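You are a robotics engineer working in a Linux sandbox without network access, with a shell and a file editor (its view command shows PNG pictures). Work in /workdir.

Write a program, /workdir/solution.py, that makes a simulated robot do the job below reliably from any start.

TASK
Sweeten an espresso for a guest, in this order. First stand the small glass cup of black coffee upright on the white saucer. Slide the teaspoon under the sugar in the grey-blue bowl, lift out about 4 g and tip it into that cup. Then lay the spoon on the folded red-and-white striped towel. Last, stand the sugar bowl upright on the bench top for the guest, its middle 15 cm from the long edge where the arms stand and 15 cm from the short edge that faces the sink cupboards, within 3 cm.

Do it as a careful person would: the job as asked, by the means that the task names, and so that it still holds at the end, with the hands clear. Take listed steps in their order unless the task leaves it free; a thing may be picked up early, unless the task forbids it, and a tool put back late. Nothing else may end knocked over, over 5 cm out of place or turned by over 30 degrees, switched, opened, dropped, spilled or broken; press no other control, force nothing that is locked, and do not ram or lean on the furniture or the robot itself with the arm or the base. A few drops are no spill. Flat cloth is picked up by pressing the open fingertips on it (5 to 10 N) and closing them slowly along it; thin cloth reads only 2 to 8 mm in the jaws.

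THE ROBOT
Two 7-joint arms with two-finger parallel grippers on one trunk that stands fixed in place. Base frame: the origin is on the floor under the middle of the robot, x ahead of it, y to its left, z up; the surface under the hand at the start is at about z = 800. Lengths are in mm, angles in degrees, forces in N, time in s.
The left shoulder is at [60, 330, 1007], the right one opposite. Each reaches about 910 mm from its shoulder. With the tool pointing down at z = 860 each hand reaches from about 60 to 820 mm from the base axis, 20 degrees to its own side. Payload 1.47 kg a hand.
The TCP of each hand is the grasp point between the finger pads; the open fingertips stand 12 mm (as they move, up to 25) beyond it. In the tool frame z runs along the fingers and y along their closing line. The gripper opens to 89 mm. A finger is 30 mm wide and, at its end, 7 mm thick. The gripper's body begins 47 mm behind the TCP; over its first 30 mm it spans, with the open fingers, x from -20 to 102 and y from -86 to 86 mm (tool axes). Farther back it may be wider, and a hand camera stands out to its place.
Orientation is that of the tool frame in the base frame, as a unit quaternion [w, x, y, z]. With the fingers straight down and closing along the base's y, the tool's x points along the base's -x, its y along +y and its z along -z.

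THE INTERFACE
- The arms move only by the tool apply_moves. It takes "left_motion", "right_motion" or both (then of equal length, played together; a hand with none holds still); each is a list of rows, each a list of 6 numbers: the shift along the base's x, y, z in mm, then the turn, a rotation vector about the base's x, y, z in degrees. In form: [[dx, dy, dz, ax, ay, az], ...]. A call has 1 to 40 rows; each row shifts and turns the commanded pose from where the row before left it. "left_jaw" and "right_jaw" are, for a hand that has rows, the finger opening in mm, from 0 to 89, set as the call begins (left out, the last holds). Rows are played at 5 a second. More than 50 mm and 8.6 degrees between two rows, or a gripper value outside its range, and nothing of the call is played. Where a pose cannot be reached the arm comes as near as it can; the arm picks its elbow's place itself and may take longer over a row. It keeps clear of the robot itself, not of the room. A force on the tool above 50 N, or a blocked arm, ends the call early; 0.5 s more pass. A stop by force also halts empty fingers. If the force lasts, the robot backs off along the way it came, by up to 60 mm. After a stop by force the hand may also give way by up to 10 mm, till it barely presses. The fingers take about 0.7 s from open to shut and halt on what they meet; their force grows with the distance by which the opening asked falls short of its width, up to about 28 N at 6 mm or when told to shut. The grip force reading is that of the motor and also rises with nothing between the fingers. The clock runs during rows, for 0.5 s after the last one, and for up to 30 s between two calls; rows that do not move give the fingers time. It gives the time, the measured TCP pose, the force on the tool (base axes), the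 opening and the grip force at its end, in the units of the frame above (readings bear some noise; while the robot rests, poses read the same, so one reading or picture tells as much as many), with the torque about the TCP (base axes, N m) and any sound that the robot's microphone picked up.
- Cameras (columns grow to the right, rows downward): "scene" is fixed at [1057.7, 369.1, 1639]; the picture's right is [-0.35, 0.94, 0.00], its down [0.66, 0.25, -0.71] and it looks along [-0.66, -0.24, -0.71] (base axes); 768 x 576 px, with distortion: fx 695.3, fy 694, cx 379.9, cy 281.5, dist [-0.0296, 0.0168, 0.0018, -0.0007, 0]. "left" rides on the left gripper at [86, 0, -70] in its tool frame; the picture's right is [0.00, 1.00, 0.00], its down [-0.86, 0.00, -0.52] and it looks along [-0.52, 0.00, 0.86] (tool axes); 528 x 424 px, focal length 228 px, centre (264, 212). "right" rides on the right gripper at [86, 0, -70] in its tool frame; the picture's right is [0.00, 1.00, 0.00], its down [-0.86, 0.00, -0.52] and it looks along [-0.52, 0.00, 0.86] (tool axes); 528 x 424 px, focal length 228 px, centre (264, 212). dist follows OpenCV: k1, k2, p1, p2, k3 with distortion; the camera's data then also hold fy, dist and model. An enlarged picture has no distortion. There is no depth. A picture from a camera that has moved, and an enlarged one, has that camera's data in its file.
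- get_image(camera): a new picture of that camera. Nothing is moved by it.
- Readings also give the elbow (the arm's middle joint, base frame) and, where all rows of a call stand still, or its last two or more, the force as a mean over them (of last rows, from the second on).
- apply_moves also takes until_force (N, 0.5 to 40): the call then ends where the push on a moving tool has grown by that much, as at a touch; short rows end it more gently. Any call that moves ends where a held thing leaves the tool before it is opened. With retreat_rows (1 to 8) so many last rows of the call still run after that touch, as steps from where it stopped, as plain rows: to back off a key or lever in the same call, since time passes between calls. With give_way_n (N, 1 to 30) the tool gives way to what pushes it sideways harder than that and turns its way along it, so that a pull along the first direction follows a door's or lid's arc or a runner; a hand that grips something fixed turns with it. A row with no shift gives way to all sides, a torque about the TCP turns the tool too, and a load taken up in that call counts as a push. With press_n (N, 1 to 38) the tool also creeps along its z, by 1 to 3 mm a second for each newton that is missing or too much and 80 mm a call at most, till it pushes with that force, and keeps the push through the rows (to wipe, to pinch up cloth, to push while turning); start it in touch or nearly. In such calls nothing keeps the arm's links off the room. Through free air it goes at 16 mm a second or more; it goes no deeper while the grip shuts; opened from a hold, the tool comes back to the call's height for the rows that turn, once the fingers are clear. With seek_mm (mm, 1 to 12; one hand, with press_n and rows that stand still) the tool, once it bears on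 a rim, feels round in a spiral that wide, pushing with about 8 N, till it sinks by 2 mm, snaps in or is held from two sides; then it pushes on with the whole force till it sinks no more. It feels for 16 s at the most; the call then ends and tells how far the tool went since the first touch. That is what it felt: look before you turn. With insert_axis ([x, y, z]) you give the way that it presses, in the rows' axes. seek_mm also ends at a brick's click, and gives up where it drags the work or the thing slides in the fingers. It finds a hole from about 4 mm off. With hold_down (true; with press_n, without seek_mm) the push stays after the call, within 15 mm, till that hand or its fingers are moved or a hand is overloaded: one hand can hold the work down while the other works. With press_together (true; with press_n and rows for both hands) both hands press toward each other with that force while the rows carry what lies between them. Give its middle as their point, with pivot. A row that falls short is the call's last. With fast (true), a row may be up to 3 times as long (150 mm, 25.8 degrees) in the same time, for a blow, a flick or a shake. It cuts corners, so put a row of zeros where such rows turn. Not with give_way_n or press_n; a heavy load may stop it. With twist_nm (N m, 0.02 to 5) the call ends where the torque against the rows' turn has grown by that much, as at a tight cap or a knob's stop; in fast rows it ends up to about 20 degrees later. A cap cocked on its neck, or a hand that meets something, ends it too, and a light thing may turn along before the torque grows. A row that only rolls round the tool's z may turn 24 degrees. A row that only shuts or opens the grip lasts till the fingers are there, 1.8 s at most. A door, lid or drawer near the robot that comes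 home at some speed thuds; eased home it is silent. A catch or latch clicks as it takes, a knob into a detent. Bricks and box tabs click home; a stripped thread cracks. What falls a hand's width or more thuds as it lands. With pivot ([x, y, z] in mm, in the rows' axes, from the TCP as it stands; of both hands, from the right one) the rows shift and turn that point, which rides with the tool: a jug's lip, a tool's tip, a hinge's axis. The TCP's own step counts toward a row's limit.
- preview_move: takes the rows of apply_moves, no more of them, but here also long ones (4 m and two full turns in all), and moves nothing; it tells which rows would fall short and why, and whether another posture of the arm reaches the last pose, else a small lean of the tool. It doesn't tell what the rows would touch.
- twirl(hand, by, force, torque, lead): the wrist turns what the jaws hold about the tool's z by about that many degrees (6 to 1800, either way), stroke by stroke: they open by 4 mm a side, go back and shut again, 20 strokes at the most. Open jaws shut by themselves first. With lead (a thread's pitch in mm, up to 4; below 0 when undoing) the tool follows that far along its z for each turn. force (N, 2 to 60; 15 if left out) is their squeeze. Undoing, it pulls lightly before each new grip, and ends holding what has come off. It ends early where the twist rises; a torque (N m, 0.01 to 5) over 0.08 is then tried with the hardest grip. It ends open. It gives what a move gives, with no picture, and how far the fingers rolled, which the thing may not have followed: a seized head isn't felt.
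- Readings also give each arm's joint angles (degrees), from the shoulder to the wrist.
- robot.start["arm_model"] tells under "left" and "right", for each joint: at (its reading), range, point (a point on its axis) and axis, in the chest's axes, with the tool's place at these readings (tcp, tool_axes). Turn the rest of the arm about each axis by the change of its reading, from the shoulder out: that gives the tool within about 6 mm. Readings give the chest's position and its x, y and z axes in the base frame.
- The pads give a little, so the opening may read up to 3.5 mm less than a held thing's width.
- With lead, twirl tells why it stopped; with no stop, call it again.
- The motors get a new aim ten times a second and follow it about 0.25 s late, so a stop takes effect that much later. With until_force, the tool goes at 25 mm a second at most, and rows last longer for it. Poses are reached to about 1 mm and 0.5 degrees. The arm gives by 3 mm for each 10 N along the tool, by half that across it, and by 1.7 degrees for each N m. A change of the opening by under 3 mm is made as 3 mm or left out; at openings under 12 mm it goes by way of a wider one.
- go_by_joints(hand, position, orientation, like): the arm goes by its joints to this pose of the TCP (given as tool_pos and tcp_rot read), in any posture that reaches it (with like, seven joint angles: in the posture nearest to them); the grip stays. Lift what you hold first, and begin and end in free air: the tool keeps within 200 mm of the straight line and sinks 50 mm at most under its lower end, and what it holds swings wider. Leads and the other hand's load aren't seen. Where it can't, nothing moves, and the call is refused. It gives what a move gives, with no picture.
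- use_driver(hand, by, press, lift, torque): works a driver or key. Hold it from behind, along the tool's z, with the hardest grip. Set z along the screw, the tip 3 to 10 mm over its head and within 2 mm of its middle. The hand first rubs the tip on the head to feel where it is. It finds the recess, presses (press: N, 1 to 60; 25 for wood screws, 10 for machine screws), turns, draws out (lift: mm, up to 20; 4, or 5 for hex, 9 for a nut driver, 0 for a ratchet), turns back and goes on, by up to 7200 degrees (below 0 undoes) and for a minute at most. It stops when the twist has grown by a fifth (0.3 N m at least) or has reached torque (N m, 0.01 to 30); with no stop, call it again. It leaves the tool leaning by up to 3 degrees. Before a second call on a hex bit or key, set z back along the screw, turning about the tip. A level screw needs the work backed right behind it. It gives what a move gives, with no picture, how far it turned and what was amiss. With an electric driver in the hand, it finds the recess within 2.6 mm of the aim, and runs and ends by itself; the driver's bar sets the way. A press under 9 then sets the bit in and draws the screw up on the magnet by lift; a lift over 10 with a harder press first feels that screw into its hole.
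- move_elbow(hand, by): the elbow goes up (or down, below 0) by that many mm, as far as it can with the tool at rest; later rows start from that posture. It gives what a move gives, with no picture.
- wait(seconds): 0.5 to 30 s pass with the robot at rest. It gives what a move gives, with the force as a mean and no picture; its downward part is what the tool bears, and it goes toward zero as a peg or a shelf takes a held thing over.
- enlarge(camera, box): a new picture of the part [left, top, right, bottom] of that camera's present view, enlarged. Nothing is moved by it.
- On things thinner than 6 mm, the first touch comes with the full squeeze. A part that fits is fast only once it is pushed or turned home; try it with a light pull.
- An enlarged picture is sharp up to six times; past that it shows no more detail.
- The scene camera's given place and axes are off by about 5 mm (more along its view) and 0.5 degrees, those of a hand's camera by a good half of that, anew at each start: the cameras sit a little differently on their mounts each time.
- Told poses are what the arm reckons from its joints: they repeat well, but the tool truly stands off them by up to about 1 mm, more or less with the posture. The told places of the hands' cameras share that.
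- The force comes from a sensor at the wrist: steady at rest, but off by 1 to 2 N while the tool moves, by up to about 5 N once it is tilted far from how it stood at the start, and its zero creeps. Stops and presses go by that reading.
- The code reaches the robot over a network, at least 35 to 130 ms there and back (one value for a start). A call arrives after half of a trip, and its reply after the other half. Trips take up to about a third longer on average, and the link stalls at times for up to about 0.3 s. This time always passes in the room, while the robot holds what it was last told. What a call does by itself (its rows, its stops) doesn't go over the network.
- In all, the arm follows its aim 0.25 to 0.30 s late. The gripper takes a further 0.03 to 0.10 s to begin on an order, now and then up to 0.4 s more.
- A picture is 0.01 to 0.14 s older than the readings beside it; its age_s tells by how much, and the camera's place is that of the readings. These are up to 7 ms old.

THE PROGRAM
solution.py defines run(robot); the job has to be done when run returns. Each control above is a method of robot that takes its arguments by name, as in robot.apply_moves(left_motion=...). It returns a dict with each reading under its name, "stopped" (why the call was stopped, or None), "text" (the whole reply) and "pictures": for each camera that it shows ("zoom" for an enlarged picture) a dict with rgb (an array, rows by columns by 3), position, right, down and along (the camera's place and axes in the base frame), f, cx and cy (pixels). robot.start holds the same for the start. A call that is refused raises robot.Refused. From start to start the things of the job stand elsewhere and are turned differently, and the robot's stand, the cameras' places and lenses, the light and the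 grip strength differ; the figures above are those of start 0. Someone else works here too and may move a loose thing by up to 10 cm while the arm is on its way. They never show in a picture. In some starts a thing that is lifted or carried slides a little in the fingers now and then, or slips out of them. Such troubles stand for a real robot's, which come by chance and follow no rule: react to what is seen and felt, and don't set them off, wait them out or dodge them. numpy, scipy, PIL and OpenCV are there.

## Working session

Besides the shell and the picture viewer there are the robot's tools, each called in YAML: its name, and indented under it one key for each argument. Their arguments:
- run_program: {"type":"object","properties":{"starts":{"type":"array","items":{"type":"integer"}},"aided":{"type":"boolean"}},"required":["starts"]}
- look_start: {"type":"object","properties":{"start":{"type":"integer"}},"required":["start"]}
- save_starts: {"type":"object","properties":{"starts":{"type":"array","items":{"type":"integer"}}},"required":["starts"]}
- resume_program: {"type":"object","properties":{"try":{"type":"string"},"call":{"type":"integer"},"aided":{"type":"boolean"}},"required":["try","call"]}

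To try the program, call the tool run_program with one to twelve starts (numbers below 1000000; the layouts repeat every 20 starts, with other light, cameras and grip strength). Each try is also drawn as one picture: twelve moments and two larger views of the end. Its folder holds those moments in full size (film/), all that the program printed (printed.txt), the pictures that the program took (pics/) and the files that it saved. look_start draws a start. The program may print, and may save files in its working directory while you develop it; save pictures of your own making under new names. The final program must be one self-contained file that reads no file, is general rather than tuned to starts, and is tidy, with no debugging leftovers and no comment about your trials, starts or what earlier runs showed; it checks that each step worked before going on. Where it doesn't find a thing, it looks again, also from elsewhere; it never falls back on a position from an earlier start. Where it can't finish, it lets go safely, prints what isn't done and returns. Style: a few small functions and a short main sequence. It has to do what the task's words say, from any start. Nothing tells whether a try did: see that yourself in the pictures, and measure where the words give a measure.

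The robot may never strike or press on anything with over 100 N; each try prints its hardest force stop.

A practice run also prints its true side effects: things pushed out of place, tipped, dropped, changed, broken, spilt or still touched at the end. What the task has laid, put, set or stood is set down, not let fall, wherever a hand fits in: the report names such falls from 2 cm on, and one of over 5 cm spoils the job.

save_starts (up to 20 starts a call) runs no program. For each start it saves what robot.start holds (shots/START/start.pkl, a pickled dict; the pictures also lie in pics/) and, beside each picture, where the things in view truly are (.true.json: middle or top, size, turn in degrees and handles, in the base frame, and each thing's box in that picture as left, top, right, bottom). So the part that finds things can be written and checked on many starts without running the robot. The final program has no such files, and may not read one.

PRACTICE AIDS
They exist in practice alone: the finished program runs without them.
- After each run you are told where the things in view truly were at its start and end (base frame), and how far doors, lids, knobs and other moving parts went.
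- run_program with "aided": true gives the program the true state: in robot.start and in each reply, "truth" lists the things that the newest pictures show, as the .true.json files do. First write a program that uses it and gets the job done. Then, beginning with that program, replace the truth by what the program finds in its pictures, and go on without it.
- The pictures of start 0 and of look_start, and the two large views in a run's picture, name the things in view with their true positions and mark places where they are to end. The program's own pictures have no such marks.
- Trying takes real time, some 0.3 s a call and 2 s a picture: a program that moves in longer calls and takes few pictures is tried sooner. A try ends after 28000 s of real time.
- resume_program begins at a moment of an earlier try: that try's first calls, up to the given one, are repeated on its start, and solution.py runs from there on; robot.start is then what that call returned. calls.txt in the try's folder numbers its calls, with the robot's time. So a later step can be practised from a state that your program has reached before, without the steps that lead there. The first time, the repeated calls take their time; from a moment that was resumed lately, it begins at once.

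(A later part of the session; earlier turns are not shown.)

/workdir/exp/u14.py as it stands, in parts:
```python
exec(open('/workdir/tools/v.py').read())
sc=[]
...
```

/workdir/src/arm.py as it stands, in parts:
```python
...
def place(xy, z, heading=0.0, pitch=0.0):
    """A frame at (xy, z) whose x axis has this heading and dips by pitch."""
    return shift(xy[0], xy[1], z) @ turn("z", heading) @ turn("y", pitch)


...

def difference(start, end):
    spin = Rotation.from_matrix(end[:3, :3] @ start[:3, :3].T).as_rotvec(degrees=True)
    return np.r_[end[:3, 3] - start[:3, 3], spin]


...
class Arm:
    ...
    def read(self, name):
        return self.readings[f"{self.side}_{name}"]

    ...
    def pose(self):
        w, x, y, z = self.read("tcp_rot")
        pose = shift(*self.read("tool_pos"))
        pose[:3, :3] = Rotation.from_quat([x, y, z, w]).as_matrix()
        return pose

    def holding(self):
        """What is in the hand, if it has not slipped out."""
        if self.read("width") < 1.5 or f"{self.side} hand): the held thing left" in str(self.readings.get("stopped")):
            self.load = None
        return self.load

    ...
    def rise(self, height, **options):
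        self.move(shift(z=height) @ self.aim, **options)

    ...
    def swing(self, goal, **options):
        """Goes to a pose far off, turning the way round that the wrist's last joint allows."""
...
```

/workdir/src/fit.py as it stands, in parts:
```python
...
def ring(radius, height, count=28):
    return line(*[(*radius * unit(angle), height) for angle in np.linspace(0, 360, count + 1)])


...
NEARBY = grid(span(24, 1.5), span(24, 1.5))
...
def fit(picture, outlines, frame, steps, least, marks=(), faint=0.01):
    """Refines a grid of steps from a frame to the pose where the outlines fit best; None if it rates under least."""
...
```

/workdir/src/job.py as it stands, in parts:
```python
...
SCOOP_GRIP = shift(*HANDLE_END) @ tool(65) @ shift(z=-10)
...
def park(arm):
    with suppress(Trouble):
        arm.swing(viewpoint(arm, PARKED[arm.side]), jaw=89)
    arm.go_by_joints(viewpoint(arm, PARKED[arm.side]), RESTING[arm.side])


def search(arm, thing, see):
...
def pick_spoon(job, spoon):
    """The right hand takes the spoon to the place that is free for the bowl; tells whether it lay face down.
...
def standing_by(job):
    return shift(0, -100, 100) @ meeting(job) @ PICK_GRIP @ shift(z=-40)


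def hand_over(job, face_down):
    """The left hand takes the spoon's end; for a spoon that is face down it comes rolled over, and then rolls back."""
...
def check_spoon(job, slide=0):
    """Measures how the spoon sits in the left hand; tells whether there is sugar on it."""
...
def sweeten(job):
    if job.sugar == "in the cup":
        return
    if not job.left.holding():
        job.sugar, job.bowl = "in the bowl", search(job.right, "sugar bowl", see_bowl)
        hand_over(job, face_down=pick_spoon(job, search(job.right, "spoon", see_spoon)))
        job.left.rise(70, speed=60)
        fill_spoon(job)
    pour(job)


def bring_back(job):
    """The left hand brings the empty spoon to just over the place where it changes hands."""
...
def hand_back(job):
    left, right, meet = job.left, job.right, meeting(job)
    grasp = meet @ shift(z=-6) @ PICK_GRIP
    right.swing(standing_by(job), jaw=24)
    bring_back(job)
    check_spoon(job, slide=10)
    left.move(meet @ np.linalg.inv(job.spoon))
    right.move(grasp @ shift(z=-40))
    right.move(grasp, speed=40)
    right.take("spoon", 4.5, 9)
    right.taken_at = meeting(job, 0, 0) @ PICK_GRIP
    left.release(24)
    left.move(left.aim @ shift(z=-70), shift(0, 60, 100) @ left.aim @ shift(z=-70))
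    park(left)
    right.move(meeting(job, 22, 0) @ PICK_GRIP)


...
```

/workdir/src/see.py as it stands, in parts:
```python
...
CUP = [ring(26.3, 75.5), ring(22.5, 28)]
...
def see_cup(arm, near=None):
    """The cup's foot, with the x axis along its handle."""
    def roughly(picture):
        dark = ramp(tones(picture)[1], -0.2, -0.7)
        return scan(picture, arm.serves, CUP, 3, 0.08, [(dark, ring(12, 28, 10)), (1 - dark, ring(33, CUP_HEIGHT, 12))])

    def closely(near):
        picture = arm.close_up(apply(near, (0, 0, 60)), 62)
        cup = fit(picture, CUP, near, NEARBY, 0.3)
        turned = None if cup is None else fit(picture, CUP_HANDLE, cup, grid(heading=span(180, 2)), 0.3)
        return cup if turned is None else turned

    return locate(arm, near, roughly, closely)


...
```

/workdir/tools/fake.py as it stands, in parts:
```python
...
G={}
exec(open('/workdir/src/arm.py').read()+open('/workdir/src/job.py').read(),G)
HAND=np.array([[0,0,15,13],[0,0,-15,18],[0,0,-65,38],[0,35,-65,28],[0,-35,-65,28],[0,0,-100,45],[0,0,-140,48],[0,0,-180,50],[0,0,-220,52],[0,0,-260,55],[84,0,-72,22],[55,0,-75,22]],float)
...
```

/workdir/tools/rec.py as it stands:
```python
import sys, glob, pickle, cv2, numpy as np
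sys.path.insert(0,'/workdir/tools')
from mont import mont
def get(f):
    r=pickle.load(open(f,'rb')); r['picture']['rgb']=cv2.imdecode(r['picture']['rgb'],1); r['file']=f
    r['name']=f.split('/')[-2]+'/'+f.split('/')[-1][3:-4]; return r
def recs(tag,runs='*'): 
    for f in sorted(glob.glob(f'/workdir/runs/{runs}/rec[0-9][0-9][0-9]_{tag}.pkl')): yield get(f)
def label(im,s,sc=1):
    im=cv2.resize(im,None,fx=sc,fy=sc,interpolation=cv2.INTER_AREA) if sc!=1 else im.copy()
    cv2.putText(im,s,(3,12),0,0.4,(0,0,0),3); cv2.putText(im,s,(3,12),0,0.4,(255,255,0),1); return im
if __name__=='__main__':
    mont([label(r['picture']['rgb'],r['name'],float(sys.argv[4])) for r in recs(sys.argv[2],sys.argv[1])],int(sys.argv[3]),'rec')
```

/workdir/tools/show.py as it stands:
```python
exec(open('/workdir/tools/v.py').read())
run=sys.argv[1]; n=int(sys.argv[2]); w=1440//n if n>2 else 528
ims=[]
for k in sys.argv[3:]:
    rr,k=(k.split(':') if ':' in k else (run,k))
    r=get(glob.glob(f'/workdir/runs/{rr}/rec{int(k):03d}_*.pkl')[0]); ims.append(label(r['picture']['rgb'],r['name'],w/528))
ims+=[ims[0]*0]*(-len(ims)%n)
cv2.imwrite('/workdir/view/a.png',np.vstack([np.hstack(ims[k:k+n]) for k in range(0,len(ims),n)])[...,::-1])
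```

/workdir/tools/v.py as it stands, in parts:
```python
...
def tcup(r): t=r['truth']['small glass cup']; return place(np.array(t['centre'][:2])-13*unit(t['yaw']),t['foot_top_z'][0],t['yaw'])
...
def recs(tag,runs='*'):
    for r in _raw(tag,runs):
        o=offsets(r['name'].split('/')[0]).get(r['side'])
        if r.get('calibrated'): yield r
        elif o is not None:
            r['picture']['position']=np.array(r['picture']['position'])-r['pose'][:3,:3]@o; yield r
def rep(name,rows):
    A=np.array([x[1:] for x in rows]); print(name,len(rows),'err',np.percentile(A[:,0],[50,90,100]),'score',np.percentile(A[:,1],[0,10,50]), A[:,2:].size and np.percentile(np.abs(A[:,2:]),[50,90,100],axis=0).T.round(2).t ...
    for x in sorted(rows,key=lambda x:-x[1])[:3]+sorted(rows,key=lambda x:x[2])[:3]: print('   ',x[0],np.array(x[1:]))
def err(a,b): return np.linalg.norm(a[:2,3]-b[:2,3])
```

```bash
cd /workdir && grep -n -E "GRAMS|heap|bottom|TROUBLE|held_spoon" runs/037_start309/log.txt | cut -c1-160 | grep -v "rec " | head -60; grep -E "^   fit|rec|SEE cup" runs/037_start310/log.txt | tail -75 | head -50 | paste - - - - - | cut -c1-260
```

```text
117:TROUBLE the spoon slipped out of the right hand
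174:SEE held_spoon [ 1.4 -2.4 -0. ] [  0.   -1.  -15.7] 0.33 [-1.4  1.3  1.8]
187:bottom -50.16052283795932
192:   heap area 101.4375 57.55630683898926 221.80663177490243
193:SEE heap [ 1.3 -0.  -1.7] [-0.  1. -0.] 3.28 [-1.6  2.   1. ]
197:   heap area 89.4375 72.98859977722168 245.10375457763672
198:SEE heap [-2.2 -0.   1.1] [-0.  -0.7  0. ] 3.01 [-0.   2.5  0.5]
199:GRAMS 3.14734375 pitch 37.5
208:bottom -50.328292909764855
213:   heap area 105.625 59.28077411651611 240.25655242919922
214:SEE heap [ 2.  -0.  -0.9] [0.  0.5 0. ] 3.38 [-1.8  2.8  0.9]
218:   heap area 87.25 63.329161643981934 225.0462274169922
219:SEE heap [-1.2  0.   0.9] [ 0.  -0.5 -0. ] 2.96 [-0.3  1.7  0.5]
220:GRAMS 3.16984375 pitch 35.7946875
229:bottom -50.35546425405448
234:   heap area 58.375 37.874409675598145 200.85375213623055
235:SEE heap [ 1.9  0.  -9.5] [0.  5.5 0. ] 2.31 [-2.5  3.7  3.1]
239:   heap area 1.9375 54.310208320617676 254.16497650146485
240:SEE heap [-4.2 -0.   2.4] [ 0.  -1.4  0. ] 1.04 [0.8 3.5 1.9]
241:GRAMS 1.6785156250000002 pitch 34.134375000000006
250:bottom -50.902406872282654
255:   heap area 3.5 49.71453857421875 242.6413409423829
256:SEE heap [ 2.  -0.  -0.7] [0.  0.4 0. ] 1.08 [-0.9  3.4  2.4]
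260:   heap area 0.75 49.3052921295166 241.97893432617187
261:SEE heap [-0.5 -0.   2.1] [ 0.  -1.2  0. ] 1.02 [-0.7  3.3  1.7]
262:GRAMS 1.0478125 pitch 31.134375000000006
271:bottom -47.44207698245839
276:   heap area 4.625 49.99321746826172 231.92671356201183
277:SEE heap [ 3.4  0.  -4.1] [0.  2.4 0. ] 1.1 [-0.8  5.7  2.1]
281:   heap area 50.0625 34.41666126251221 170.07546630859383
282:SEE heap [ 1.7  0.  -2.5] [ 0.   1.5 -0. ] 2.13 [-2.4  4.6  2.6]
283:GRAMS 1.615234375 pitch 30.0
292:bottom -53.705318069602185
297:   heap area 12.375 52.36051273345947 187.83039062500043
298:SEE heap [0.8 0.  0.2] [ 0.  -0.1 -0. ] 1.28 [-3.7  5.8  2. ]
302:   heap area 8.125 48.90195369720459 234.2145889282227
303:SEE heap [-3.   0.   1.6] [-0.  -0.9  0. ] 1.18 [-0.3  5.5  2.2]
304:GRAMS 1.2306249999999999 pitch 30.0
306:TROUBLE no spoonful came near enough to 4 g
373:SEE held_spoon [ 2.6 -2.7  0. ] [  0.   -1.4 -16.6] 0.34 [-0.6  1.6  2.1]
375:TROUBLE the spoon slipped out of the left hand
434:SEE held_spoon [ 2.7 -1.7 -0. ] [-0.  -1.3  0. ] 0.25 [-1.   1.5  1.5]
447:bottom -52.900282203883876
452:   heap area 136.375 59.55137538909912 236.7968606567383
453:SEE heap [-0.   0.   0.5] [ 0.  -0.3  0. ] 4.07 [-0.8  1.3  1.3]
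457:   heap area 115.3125 56.80038261413574 220.32491363525395
458:SEE heap [ 1.2 -0.   0.6] [ 0.  -0.3  0. ] 3.59 [-2.1  1.3  0.9]
459:GRAMS 3.8314843749999996 pitch 37.5
469:SEE held_spoon [ 3.9 -2.3  0. ] [ 0.  -0.  -6.3] 0.83 [-2.   1.8  2.3]
474:SEE held_spoon [ 3.9 -1.2 -0.1] [-0.5  4.8 -5.7] 0.24 [-5.4  1.4  2.4]
487:SEE held_spoon [-2.  -1.4 -0. ] [-0.   5.1  0.7] 0.25 [-0.3  1.8  0.5]
   rec 41 cupZ	   fit 0.26 of 0.3 [-6.4  4.4  0.   0.   0.   0. ]	   fit 0.13 of 0.08 [12.4 11.4  0.   0.   0.   0. ]	   rec 42 cupZ	   fit 0.19 of 0.3 [-8.9 21.3  0.   0.   0.   0. ]
   fit 0.1 of 0.08 [ 31.6 -87.3   0.    0.    0.    0. ]	   rec 43 cupZ	   fit 0.22 of 0.3 [ 4.7 -6.   0.   0.   0.   0. ]	SEE cup None	   rec 44 cupZ
   fit 0.3 of 0.3 [-4.1  2.8  0.   0.   0.   0. ]	   rec 45 cup	   fit 0.15 of 0.08 [ 99.9 -98.4   0.    0.    0.    0. ]	   rec 46 cupZ	   fit 0.27 of 0.3 [-6.6  4.1  0.   0.   0.   0. ]
   fit 0.12 of 0.08 [ 9.5 12.4  0.   0.   0.   0. ]	   rec 47 cupZ	   fit 0.16 of 0.3 [ 3.2 -2.3  0.   0.   0.   0. ]	   fit 0.1 of 0.08 [ 31.5 -87.3   0.    0.    0.    0. ]	   rec 48 cupZ
   fit 0.21 of 0.3 [ 4.6 -5.6  0.   0.   0.   0. ]	SEE cup None	   rec 49 cupZ	   fit 0.3 of 0.3 [0.1 0.2 0.  0.  0.  0. ]	   rec 50 cup
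   fit 0.14 of 0.08 [ 99.8 -98.5   0.    0.    0.    0. ]	   rec 51 cupZ	   fit 0.25 of 0.3 [-5.3  4.7  0.   0.   0.   0. ]	   fit 0.12 of 0.08 [11.1 11.5  0.   0.   0.   0. ]	   rec 52 cupZ
   fit 0.17 of 0.3 [ 1.1 -0.3  0.   0.   0.   0. ]	   fit 0.1 of 0.08 [ 31.5 -87.3   0.    0.    0.    0. ]	   rec 53 cupZ	   fit 0.23 of 0.3 [ 4.8 -6.3  0.   0.   0.   0. ]	SEE cup None
   rec 54 cupZ	   fit 0.28 of 0.3 [ 0.6 -0.3  0.   0.   0.   0. ]	   rec 55 cup	   fit 0.13 of 0.08 [ 9.9 12.9  0.   0.   0.   0. ]	   rec 56 cupZ
   fit 0.17 of 0.3 [ 2.2 -3.   0.   0.   0.   0. ]	   fit 0.13 of 0.08 [ 100.2 -100.1    0.     0.     0.     0. ]	   rec 57 cupZ	   fit 0.26 of 0.3 [-5.4  5.1  0.   0.   0.   0. ]	   fit 0.09 of 0.08 [ 31.5 -87.4   0.    0.    0.    0. ]
   rec 58 cupZ	   fit 0.22 of 0.3 [ 5.2 -7.7  0.   0.   0.   0. ]	SEE cup None	   rec 59 cupZ	   fit 0.32 of 0.3 [-3.   3.5  0.   0.   0.   0. ]
```

```bash
cd /workdir && ls runs/037_start309 | grep -E "heap|held" | tr '\n' ' '; python3 tools/show.py 037_start310 3 29 30 59 037_start307:25 037_start306:24 037_start308:24; ls runs/037_start30[678] | grep cupZ
```

```text
rec033_held_spoonZ.pkl rec035_heapZ.pkl rec036_heapZ.pkl rec038_heapZ.pkl rec039_heapZ.pkl rec041_heapZ.pkl rec042_heapZ.pkl rec044_heapZ.pkl rec045_heapZ.pkl rec047_heapZ.pkl rec048_heapZ.pkl rec050_heapZ.pkl rec051_heapZ.pkl rec059_held_spoonZ.pkl rec067_held_spoonZ.pkl rec069_heapZ.pkl rec070_heapZ.pkl rec072_held_spoonZ.pkl rec073_held_spoonZ.pkl rec075_held_spoonZ.pkl rec007_cupZ.pkl
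rec008_cupZ.pkl
rec009_cupZ.pkl
rec010_cupZ.pkl
rec012_cupZ.pkl
rec025_cupZ.pkl
rec007_cupZ.pkl
rec008_cupZ.pkl
rec009_cupZ.pkl
rec010_cupZ.pkl
rec012_cupZ.pkl
rec025_cupZ.pkl
rec007_cupZ.pkl
rec008_cupZ.pkl
rec009_cupZ.pkl
rec010_cupZ.pkl
rec011_cupZ.pkl
rec013_cupZ.pkl
rec026_cupZ.pkl
```

View /workdir/view/a.png

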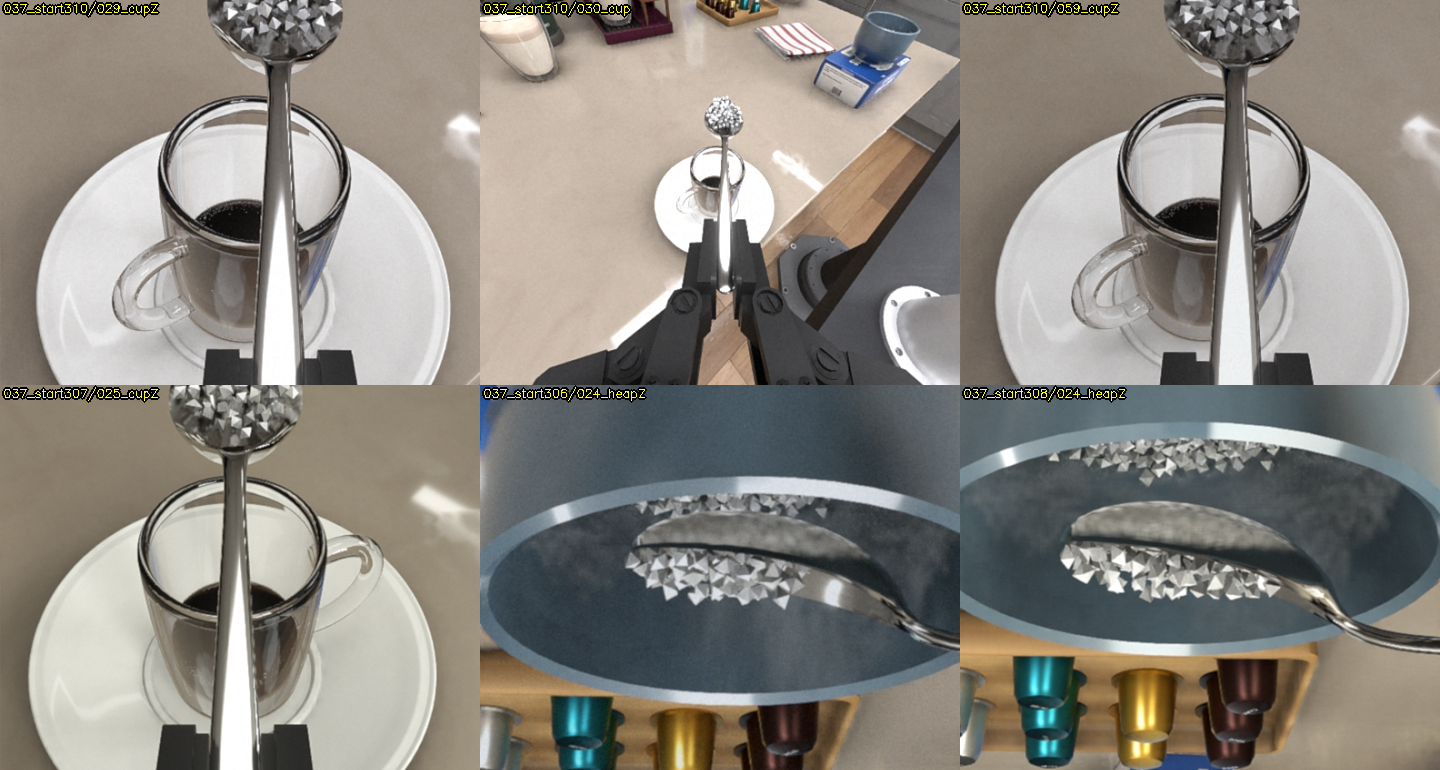

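```bash
cd /workdir && cat tools/v.py; python3 tools/show.py 037_start309 3 33 35 36 41 42 44 47 48 59
```

```text
import sys,time,glob; sys.path.insert(0,'/workdir/tools')
from rec import *
exec(''.join(open(f'/workdir/src/{p}.py').read() for p in('arm','fit','see')))
np.set_printoptions(precision=2,suppress=True,linewidth=200)
def tcup(r): t=r['truth']['small glass cup']; return place(np.array(t['centre'][:2])-13*unit(t['yaw']),t['foot_top_z'][0],t['yaw'])
def tsaucer(r): return place(r['truth']['saucer']['centre'],800)
def tbowl(r): t=r['truth']['sugar bowl']; return place(t['centre'],t['foot_top_z'][0])
def tspoon(r): t=r['truth']['teaspoon']; return place(t['centre'],800 if t['foot_top_z'][0]<808 else 816,t['yaw'])
def ttowel(r): t=r['truth']['folded tea towel']; return place(t['centre'],800,t['yaw'])
def draw(im,p,outline,pose,col=(0,255,0)):
    e=project(p,apply(pose,outline.reshape(-1,3)))-.5-.5j
    for a,b in zip(e[::2],e[1::2]): cv2.line(im,(int(a.real*8),int(a.imag*8)),(int(b.real*8),int(b.imag*8)),col,1,cv2.LINE_AA,3)
    return im
import os,pickle
log=lambda *a:None
_c={}
def CORNER(r):
    run=r['name'].split('/')[0]; n=int(run.split('start')[1])%20
    if not _c:
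        import json
        for k in range(20):
            t=json.load(open(glob.glob(f'/workdir/shots/{k}/pics/*scene*.true.json')[0])); t=t['things'] if isinstance(t,dict) else t
            _c[k]=np.array([x for x in t if x['name']=='sugar box'][0]['centre'][:2])-(120,380)
    return _c[n]
class A:
    def __init__(s,r): s.r=r; s.pose=r['pose']; s.side=r['side']; s.corner=CORNER(r)
    serves=Arm.serves
    def picture(s): return s.r['picture']
    def close_up(s,*a): return s.r['picture']
_raw=recs
def offsets(run):
    f=f'/workdir/runs/{run}/off.pkl'
    if not os.path.exists(f):
        off={}
        for tag in('corner','saucer'):
            for r in _raw(tag,run):
                if r['side'] not in off and r['width']>88: off[r['side']]=np.zeros(3) if r.get('calibrated') else see_fingers(A(r))
        pickle.dump(off,open(f,'wb'))
    return pickle.load(open(f,'rb'))
def recs(tag,runs='*'):
    for r in _raw(tag,runs):
        o=offsets(r['name'].split('/')[0]).get(r['side'])
        if r.get('calibrated'): yield r
        elif o is not None:
            r['picture']['position']=np.array(r['picture']['position'])-r['pose'][:3,:3]@o; yield r
def rep(name,rows):
    A=np.array([x[1:] for x in rows]); print(name,len(rows),'err',np.percentile(A[:,0],[50,90,100]),'score',np.percentile(A[:,1],[0,10,50]), A[:,2:].size and np.percentile(np.abs(A[:,2:]),[50,90,100],axis=0).T.round(2).tolist())
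    for x in sorted(rows,key=lambda x:-x[1])[:3]+sorted(rows,key=lambda x:x[2])[:3]: print('   ',x[0],np.array(x[1:]))
def err(a,b): return np.linalg.norm(a[:2,3]-b[:2,3])
```

View /workdir/view/a.png

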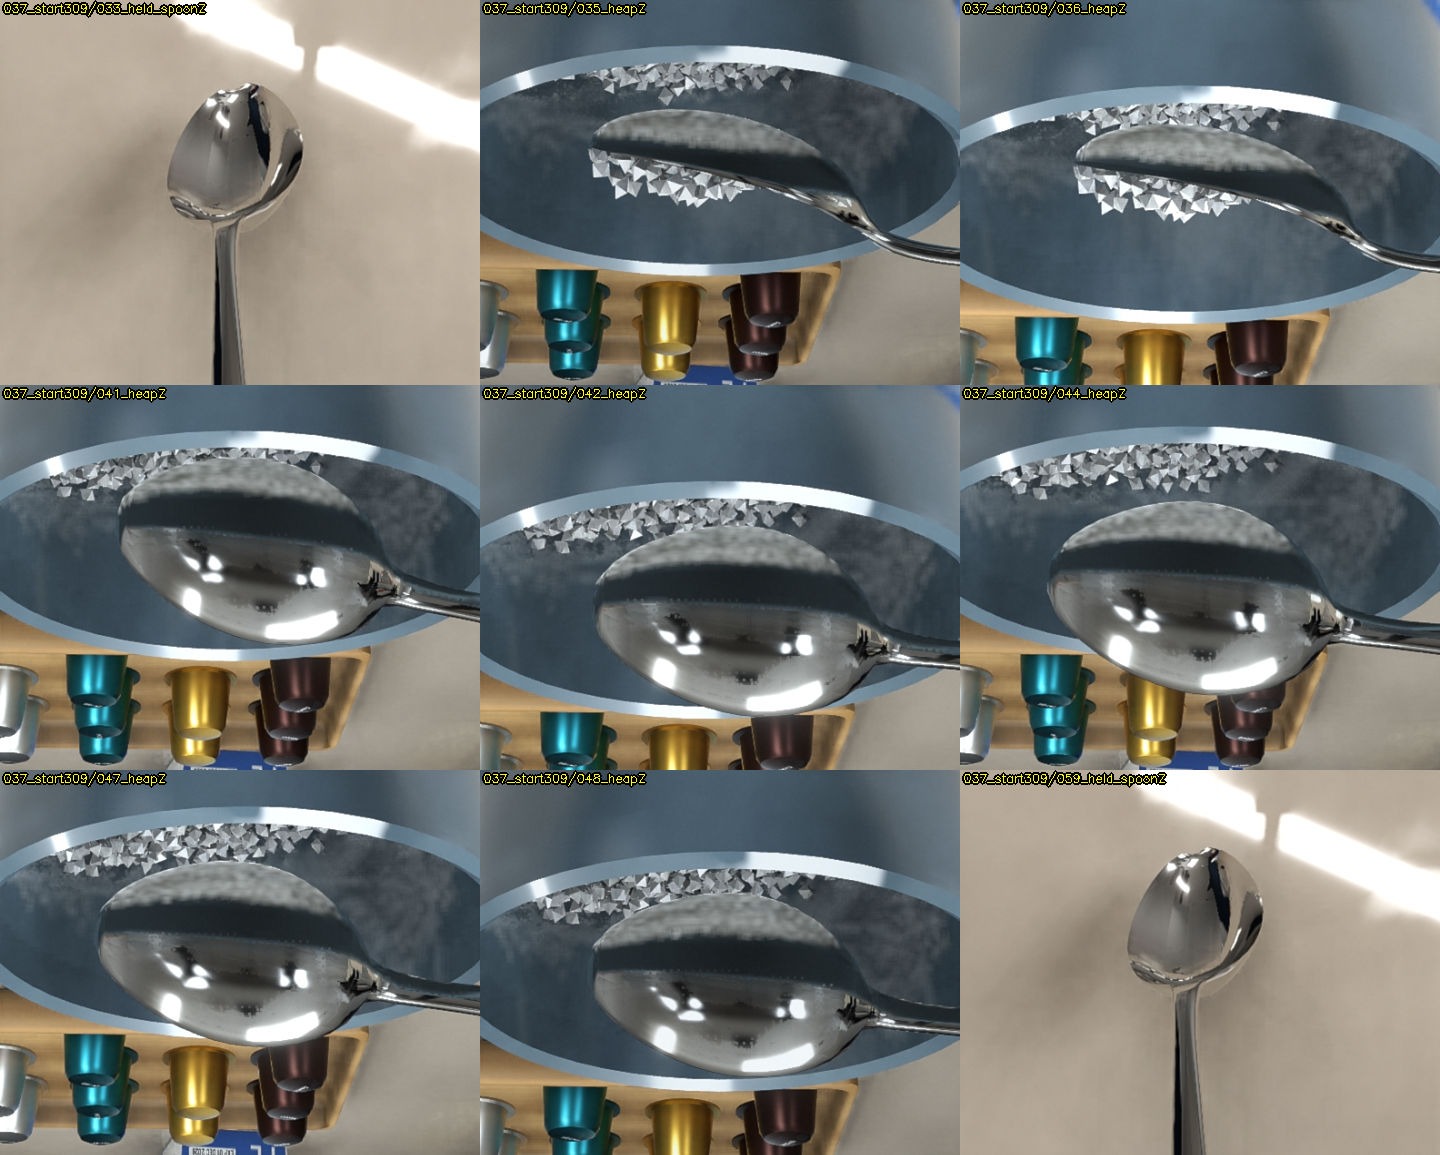

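```bash
cd /workdir && for d in runs/03[0-7]_* runs/02[6-9]_*; do echo -n "$(basename $d): "; grep -E "SEE held_spoon|TROUBLE|GRAMS" $d/log.txt | sed -E 's/SEE held_spoon \[[^]]*\] \[ *[-0-9.]+ +([-0-9.]+) +([-0-9.]+) *\].*/\2/; s/TROUBLE the /!/; s/GRAMS ([0-9.]{3}).*/\1g/; s/slipped out of the //' | tr '\n' ' ' | cut -c1-200; echo; done; sed -n 118,176p runs/037_start309/log.txt | cut -c1-170 | grep -v -E "rec |fit|shades"
```

```text
030_start200: -4. 4.2g -5.2 -3. -3.4 

030_start201: -6.7 3.8g -0.7 -9.2 -0.3 

030_start203: 5.9 4.7g 4.2g 2.4 3.9 5.2 

030_start204: -5.9 4.0g -3.2 -5.7 -4.8 

030_start205: 6.2 3.0g 3.5g 9.3 5.7 5.3 

030_start206: !spoon right hand -15.8 4.2g -14.1 -19.1 -30.4 !spoon right hand 

030_start208: !spoon right hand -3.1 3.1g 3.6g 5.4 -0.1 1.5 

030_start209: !left hand met nothing on its way down -3.2 4.9g 4.3g 4.2 -1.3 !spoon left hand !spoon right hand 

031_start210: !saucer was not found !cup does not stand in the middle of the saucer !saucer was not found !saucer was not found !saucer was not found 

031_start212: 0.8 3.6g 0.9 -1.1 -1. 

031_start213: !spoon was lost from sight -15.5 !spoon left hand -0.3 4.7g 4.4g 4. 9.5 0.8 

031_start214: !spoon was lost from sight -2.8 2.9g 3.9g -15.3 -5.2 -3.8 

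031_start215: !cup left hand -5. 3.8g 2.7 -6.7 !spoon left hand 

031_start216: -1.4 4.2g -3.4 -2.9 -1.5 

031_start217: -7.2 3.1g 2.6g 3.6g -8.9 -8.8 -7. 

031_start218: !spoon was lost from sight !spoon was lost from sight !spoon was lost from sight !spoon was lost from sight -0.2 4.4g -0.2 -5. -0.4 

031_start219: -4. 3.8g 2.6 -3.2 -3.7 

032_start202: !right hand did not get where it was sent !right hand did not get where it was sent !right hand did not get where it was sent 

032_start207: 10.1 1.2 0.6 

032_start211: !right hand did not get where it was sent !right hand did not get where it was sent !right hand did not get where it was sent 

033_start202: 7.5 1. 0.7 

033_start211: 4.5 3.1 3.2 

033_start214: 7.1 1.6 1.8 

033_start218: 2.5 !spoon was lost from sight 

034_start27: !spoon was lost from sight !spoon was lost from sight !spoon was lost from sight !spoon was lost from sight !spoon was lost from sight !spoon was lost from sight -16.1 2.1g 3.9g -17.9 -20.3 -29.9 !spo

035_start202: !spoon was lost from sight 5.9 4.0g 4.7 2.8 4.9 

035_start207: -0.6 5.0g 4.2g -1.9 -1.7 -1. 

035_start210: 0.7 4.7g 3.5g 4.1 -1. 1.7 

035_start211: -2. 4.0g -4.4 -3.7 -3.9 

035_start215: !cup left hand !spoon right hand -15.8 4.2g -14.2 -15.9 -24.2 

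035_start218: -2.1 3.6g 1.9 -2.5 -0.8 

036_start27: !spoon right hand -16. 3.6g -22.1 -19. -29. 

037_start300: !spoon right hand 4.9 3.3g 3.4g -1.4 -0.8 1.8 !spoon right hand 

037_start301: -1.5 3.9g 6.4 -8.6 -1.7 

037_start302: 1.1 3.9g 1.3 1.2 0.6 

037_start303: 2.3 4.5g -0.6 2.9 1.6 

037_start304: -3.8 3.3g 4.0g -3.6 -3.4 -4.1 

037_start305: !spoon right hand -3.5 !spoon left hand !spoon right hand -5.4 3.6g -6. 0.6 -0.5 

037_start306: -4.4 3.7g -6. -1.6 0.6 

037_start307: -0.5 4.2g -3.3 -1.8 !left arm could not change its posture 

037_start308: 5.5 4.1g 11.5 6.4 5.3 

037_start309: !spoon right hand -15.7 3.1g 3.1g 1.6g 1.0g 1.6g 1.2g TROUBLE no spoonful came near enough to 4 g -16.6 !spoon left hand 0. 3.8g -6.3 -5.7 0.7 

037_start310: 3.7 3.0g 4.2g !cup was lost from sight !cup was lost from sight !cup was lost from sight !cup was lost from sight !cup was lost from sight !cup was lost from sight 1.6 3.1 3.6 

037_start311: 0.4 3.2g 4.0g -2.4 0.1 2. 

026_start147: 
026_start187: 
027_start147: -2.8 !spoon left hand -17.2 !spoon sits askew in the left hand -16. !spoon sits askew in the left hand -15.7 !spoon sits askew in the left hand -17.2 !spoon sits askew in the left hand 6.2 !spoon left

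027_start187: !spoon right hand !spoon right hand -2.7 !spoon left hand !spoon was lost from sight !spoon was lost from sight !spoon was lost from sight 

028_start27: -2.9 !left hand did not get where it was sent !spoon was not found !spoon was not found !spoon was not found !spoon was not found !spoon was not found 

028_start47: -3.3 !spoon left hand !spoon right hand -16.6 !spoon left hand !right hand did not get where it was sent !right hand did not get where it was sent !right hand did not get where it was sent 

028_start7: -3.3 !left hand did not get where it was sent !spoon was not found !right hand did not get where it was sent !spoon was not found !spoon was not found !spoon was not found 

029_start27: -3. !spoon left hand !spoon was lost from sight !spoon was lost from sight 

029_start7: -0.8 !left hand did not get where it was sent -16.7 

   108.1 l [ 450.  391. 1048.] h -46 F [-0.2, 0.0, 0.1] w 88.8 [ 19 -33 -34 136   7  58 -62] ez 1277 
   108.9 l [ 450.  391. 1048.] h -46 F [0.0, 0.0, -0.1] w 88.8 [ 19 -33 -34 136   7  58 -62] ez 1277 
BY JOINTS from [ 19 -33 -34 136   7  58 -62]
   110.6 l [ 450.  391. 1048.] h -46 F [-0.2, -0.1, -0.1] w 88.8 [ 19 -33 -34 136   7  58 -62] ez 1277 
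   111.8 r [ 426. -279.  848.] h -40 F [0.3, 0.4, -0.1] w 12.0 [ 39  -9 -31 147  -7  41  54] ez 1303 
   113.2 r [ 426. -279.  898.] h -40 F [0.5, 0.4, 0.1] w 12.0 [ 37 -16 -29 144 -10  51  56] ez 1301 
   115.0 r [ 425. -279. 1010.] h -40 F [0.3, 0.2, -0.3] w 12.0 [ 38 -24 -25 131 -11  71  58] ez 1294 
   118.0 r [ 464. -423. 1047.] h 33 F [0.6, 0.0, -0.2] w 88.8 [ 48 -52 -55 135 -29  58 -24] ez 1211 
BY JOINTS from [ 48 -52 -55 135 -29  58 -24]
   120.4 r [ 464. -423. 1048.] h 32 F [0.1, 0.3, -0.3] w 88.8 [ 13 -31 -30 136   7  52 -53] ez 1282 
STEP sweeten
   122.8 r [ 450. -168. 1048.] h 63 F [0.3, 0.0, -0.6] w 88.8 [ 32 -26 -16 136  17  52 -56] ez 1292 
SEE bowl [399.4 -49.6 854. ] 0 err [-0.6  0.4]
   126.0 r [ 448. -327. 1048.] h 59 F [0.2, 0.3, -0.4] w 88.8 [ 23 -32 -30 136  12  60 -69] ez 1281 
SEE spoon [ 424.4 -277.2  801.8] -19 err [3.4 0.8]
   135.8 r [ 428. -279.  956.] h -19 F [0.3, 0.4, -0.2] w 22.1 [  2 -18   6 137   2  61  25] ez 1302 
SEE spoon [ 424.7 -276.9  801.1] -19 err [3.7 1.1]
   140.7 r [ 425. -278.  870.] h -19 F [0.3, 0.1, 0.0] w 22.1 [  2 -11   6 146   2  45  26] ez 1305 
SEE spoon [ 422.3 -276.9  801.1] -21 err [1.3 1.1]
   143.0 r [ 423. -277.  848.] h -22 F [0.3, 0.5, -0.3] w 22.1 [  2  -8   7 148   2  41  29] ez 1304 
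SEE spoon [ 421.4 -276.5  800.5] -21 err [0.4 1.5]
   144.6 r [ 421. -277.  847.] h -21 F [0.3, 0.3, 0.0] w 22.1 [  2  -9   7 148   1  40  29] ez 1305 
   147.4 r [ 422. -276.  825.] h -21 F [-0.1, 0.0, 0.8] w 21.6 [  2  -5   7 149   1  36  29] ez 1304 stopped in row 11 (right hand): the force on the tool changed by as m
   148.2 r [ 422. -276.  825.] h -21 F [0.1, 0.0, 0.3] w 21.6 [  2  -5   7 149   0  36  29] ez 1304 
   149.7 r [ 422. -276.  825.] h -21 F [0.2, 0.2, -0.2] w 6.7 [  2  -5   7 149   1  36  29] ez 1304 
   150.8 r [ 421. -276.  848.] h -21 F [0.4, 0.2, -0.4] w 6.7 [  2  -9   7 148   1  40  29] ez 1305 
   151.6 r [ 426. -280.  848.] h -22 F [0.3, 0.2, -0.4] w 6.7 [  1  -8   7 148   1  40  29] ez 1304 
   153.5 r [ 426. -279.  847.] h -65 F [0.4, 0.4, -0.7] w 6.7 [ -2  -8  10 147   2  40  71] ez 1304 
   154.9 r [ 431. -290.  861.] h -65 F [0.5, 0.1, -0.7] w 6.7 [ -6   2  -1 134  27  62  42] ez 1298 
BY JOINTS from [ 19 -33 -34 136   7  58 -62]
   157.4 l [ 388. -132. 1028.] h -65 F [-0.1, 0.1, 0.1] w 88.8 [ 64  -4 -10 127  17  21 -25] ez 1303 
   158.7 l [ 387. -194.  928.] h -65 F [0.2, 0.0, 0.1] w 23.5 [ 63  14  -4 122  29   8 -33] ez 1279 
   160.5 l [ 404. -233.  872.] h -65 F [-0.2, -0.1, 0.2] w 23.5 [ 62  27   0 113  36   4 -38] ez 1244 
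   161.7 l [ 404. -233.  872.] h -65 F [-1.2, -0.7, 0.2] w 9.1 [ 62  27   0 113  36   4 -39] ez 1244 
   162.9 r [ 431. -290.  861.] h -65 F [0.2, 0.3, -0.2] w 24.0 [ -6   2  -1 134  27  62  42] ez 1298 
   165.3 r [ 439. -406.  997.] h -65 F [0.2, 0.1, -0.4] w 24.0 [-14  -1  -9 113  18  89  38] ez 1301 
SEE held_spoon [ 1.4 -2.4 -0. ] [  0.   -1.  -15.7] 0.33 [-1.4  1.3  1.8]
   167.6 l [ 405. -232.  942.] h -65 F [-0.1, 0.2, 0.0] w 8.9 [ 69  20 -10 112  27  13 -29] ez 1266 
   171.8 l [ 401.   81. 1045.] h -99 F [-0.2, -0.3, -0.1] w 8.9 [ 52 -29 -22 138  15  48 -80] ez 1287 
```

```bash
cd /workdir && cat > exp/u16.py <<'E'
exec(open('/workdir/tools/v.py').read())
R=[r for r in recs('cupZ','03[0157]*') if r['holding']=='spoon' and r['truth']]
seen=set(); S=[]
for r in R:
    k=r['name'].split('/')[0]
    if k not in seen: seen.add(k); S.append(r)
opts={'two':CUP,'rim':CUP[:1],'joined':[np.r_[CUP[0],CUP[1]]],'rim2':[np.r_[ring(27.5,75.5),ring(25,75.5)]]}
for name,o in opts.items():
    rows=[]
    for r in S:
        t=tcup(r); t[2,3]=806; sc=[]
        log=lambda *a: sc.append(a[1])
        near=place(t[:2,3]+(3,-2),806)
        p=fit(r['picture'],o,near,NEARBY,0)
        far=[]
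        for d in ((60,0),(-60,0),(0,60),(0,-60)):
            fit(r['picture'],o,place(t[:2,3]+d,806),NEARBY,0); far.append(sc[-1])
        rows.append((r['name'],err(p,t),sc[0],max(far)))
    rep(name,rows)
E
time python3 exp/u16.py
```

```text
two 34 err [1.68 3.38 4.88] score [0.3  0.37 0.41] [[0.2, 0.23, 0.27]]
    035_start202/040_cupZ [4.88 0.45 0.21]
    037_start310/029_cupZ [4.81 0.3  0.18]
    037_start300/035_cupZ [4.33 0.41 0.19]
    037_start310/029_cupZ [4.81 0.3  0.18]
    035_start207/028_cupZ [0.44 0.33 0.2 ]
    035_start218/025_cupZ [2.65 0.35 0.19]
rim 34 err [1.69 3.05 3.62] score [0.63 0.65 0.68] [[0.29, 0.37, 0.42]]
    037_start309/071_cupZ [3.62 0.72 0.27]
    037_start300/035_cupZ [3.59 0.67 0.31]
    035_start202/040_cupZ [3.54 0.63 0.3 ]
    035_start202/040_cupZ [3.54 0.63 0.3 ]
    035_start218/025_cupZ [2.68 0.64 0.27]
    030_start203/034_cupZ [1.79 0.65 0.28]
joined 34 err [1.54 3.12 4.74] score [0.35 0.42 0.45] [[0.22, 0.25, 0.29]]
    035_start202/040_cupZ [4.74 0.46 0.23]
    037_start300/035_cupZ [4.03 0.45 0.22]
    037_start309/071_cupZ [3.56 0.43 0.2 ]
    037_start310/029_cupZ [3.04 0.35 0.23]
    035_start207/028_cupZ [0.26 0.39 0.22]
    035_start218/025_cupZ [2.47 0.41 0.22]
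rim2 34 err [2.46 4.07 4.49] score [0.54 0.55 0.57] [[0.24, 0.3, 0.34]]
    030_start200/025_cupZ [4.49 0.54 0.25]
    035_start202/040_cupZ [4.44 0.54 0.28]
    037_start301/026_cupZ [4.41 0.6  0.26]
    030_start200/025_cupZ [4.49 0.54 0.25]
    035_start202/040_cupZ [4.44 0.54 0.28]
    037_start302/026_cupZ [2.6  0.54 0.31]
real	1m21.036s
user	1m11.776s
sys	0m9.419s
```

```bash
cd /workdir && cp -r src exp/src_v4 && python3 - <<'E'
p='src/see.py'; s=open(p).read()
s=s.replace('''    """The cup's foot, with the x axis along its handle."""
''','''    """The cup's foot, with the x axis along its handle; seen aslant past the spoon, only its rim is clear."""
''')
s=s.replace('''        cup = fit(picture, CUP, near, NEARBY, 0.3)
''','''        cup = fit(picture, CUP[:1], near, NEARBY, 0.5) if arm.holding() else fit(picture, CUP, near, NEARBY, 0.3)
''')
open(p,'w').write(s)
p='src/arm.py'; s=open(p).read()
s=s.replace('''def difference(start, end):''','''def roll_of(pose):
    return np.degrees(np.arctan2(pose[2, 1], pose[2, 2]))


def difference(start, end):''')
open(p,'w').write(s)
p='src/job.py'; s=open(p).read()
s=s.replace('''        hand_over(job, face_down=pick_spoon(job, search(job.right, "spoon", see_spoon)))
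        job.left.rise(70, speed=60)
''','''        hand_over(job, face_down=pick_spoon(job, search(job.right, "spoon", see_spoon)))
        if abs(roll_of(SCOOP_GRIP @ job.spoon)) > 12:  # cocked between the pads, it could turn over under load
            hand_back(job)
            hand_over(job, face_down=False)
        job.left.rise(70, speed=60)
''')
s=s.replace('''    right.swing(standing_by(job), jaw=24)
    bring_back(job)
    check_spoon(job, slide=10)
''','''    park(right)
    bring_back(job)
    right.swing(standing_by(job), jaw=24)
    check_spoon(job, slide=10)
''')
open(p,'w').write(s)
E
sed -i 's/    def close_up(s,\*a): return s.r\[.picture.\]/&\n    def holding(s): return s.r["holding"]/' tools/v.py; tools/mk.sh arm fit see debug job
```

```text
(no output)
```

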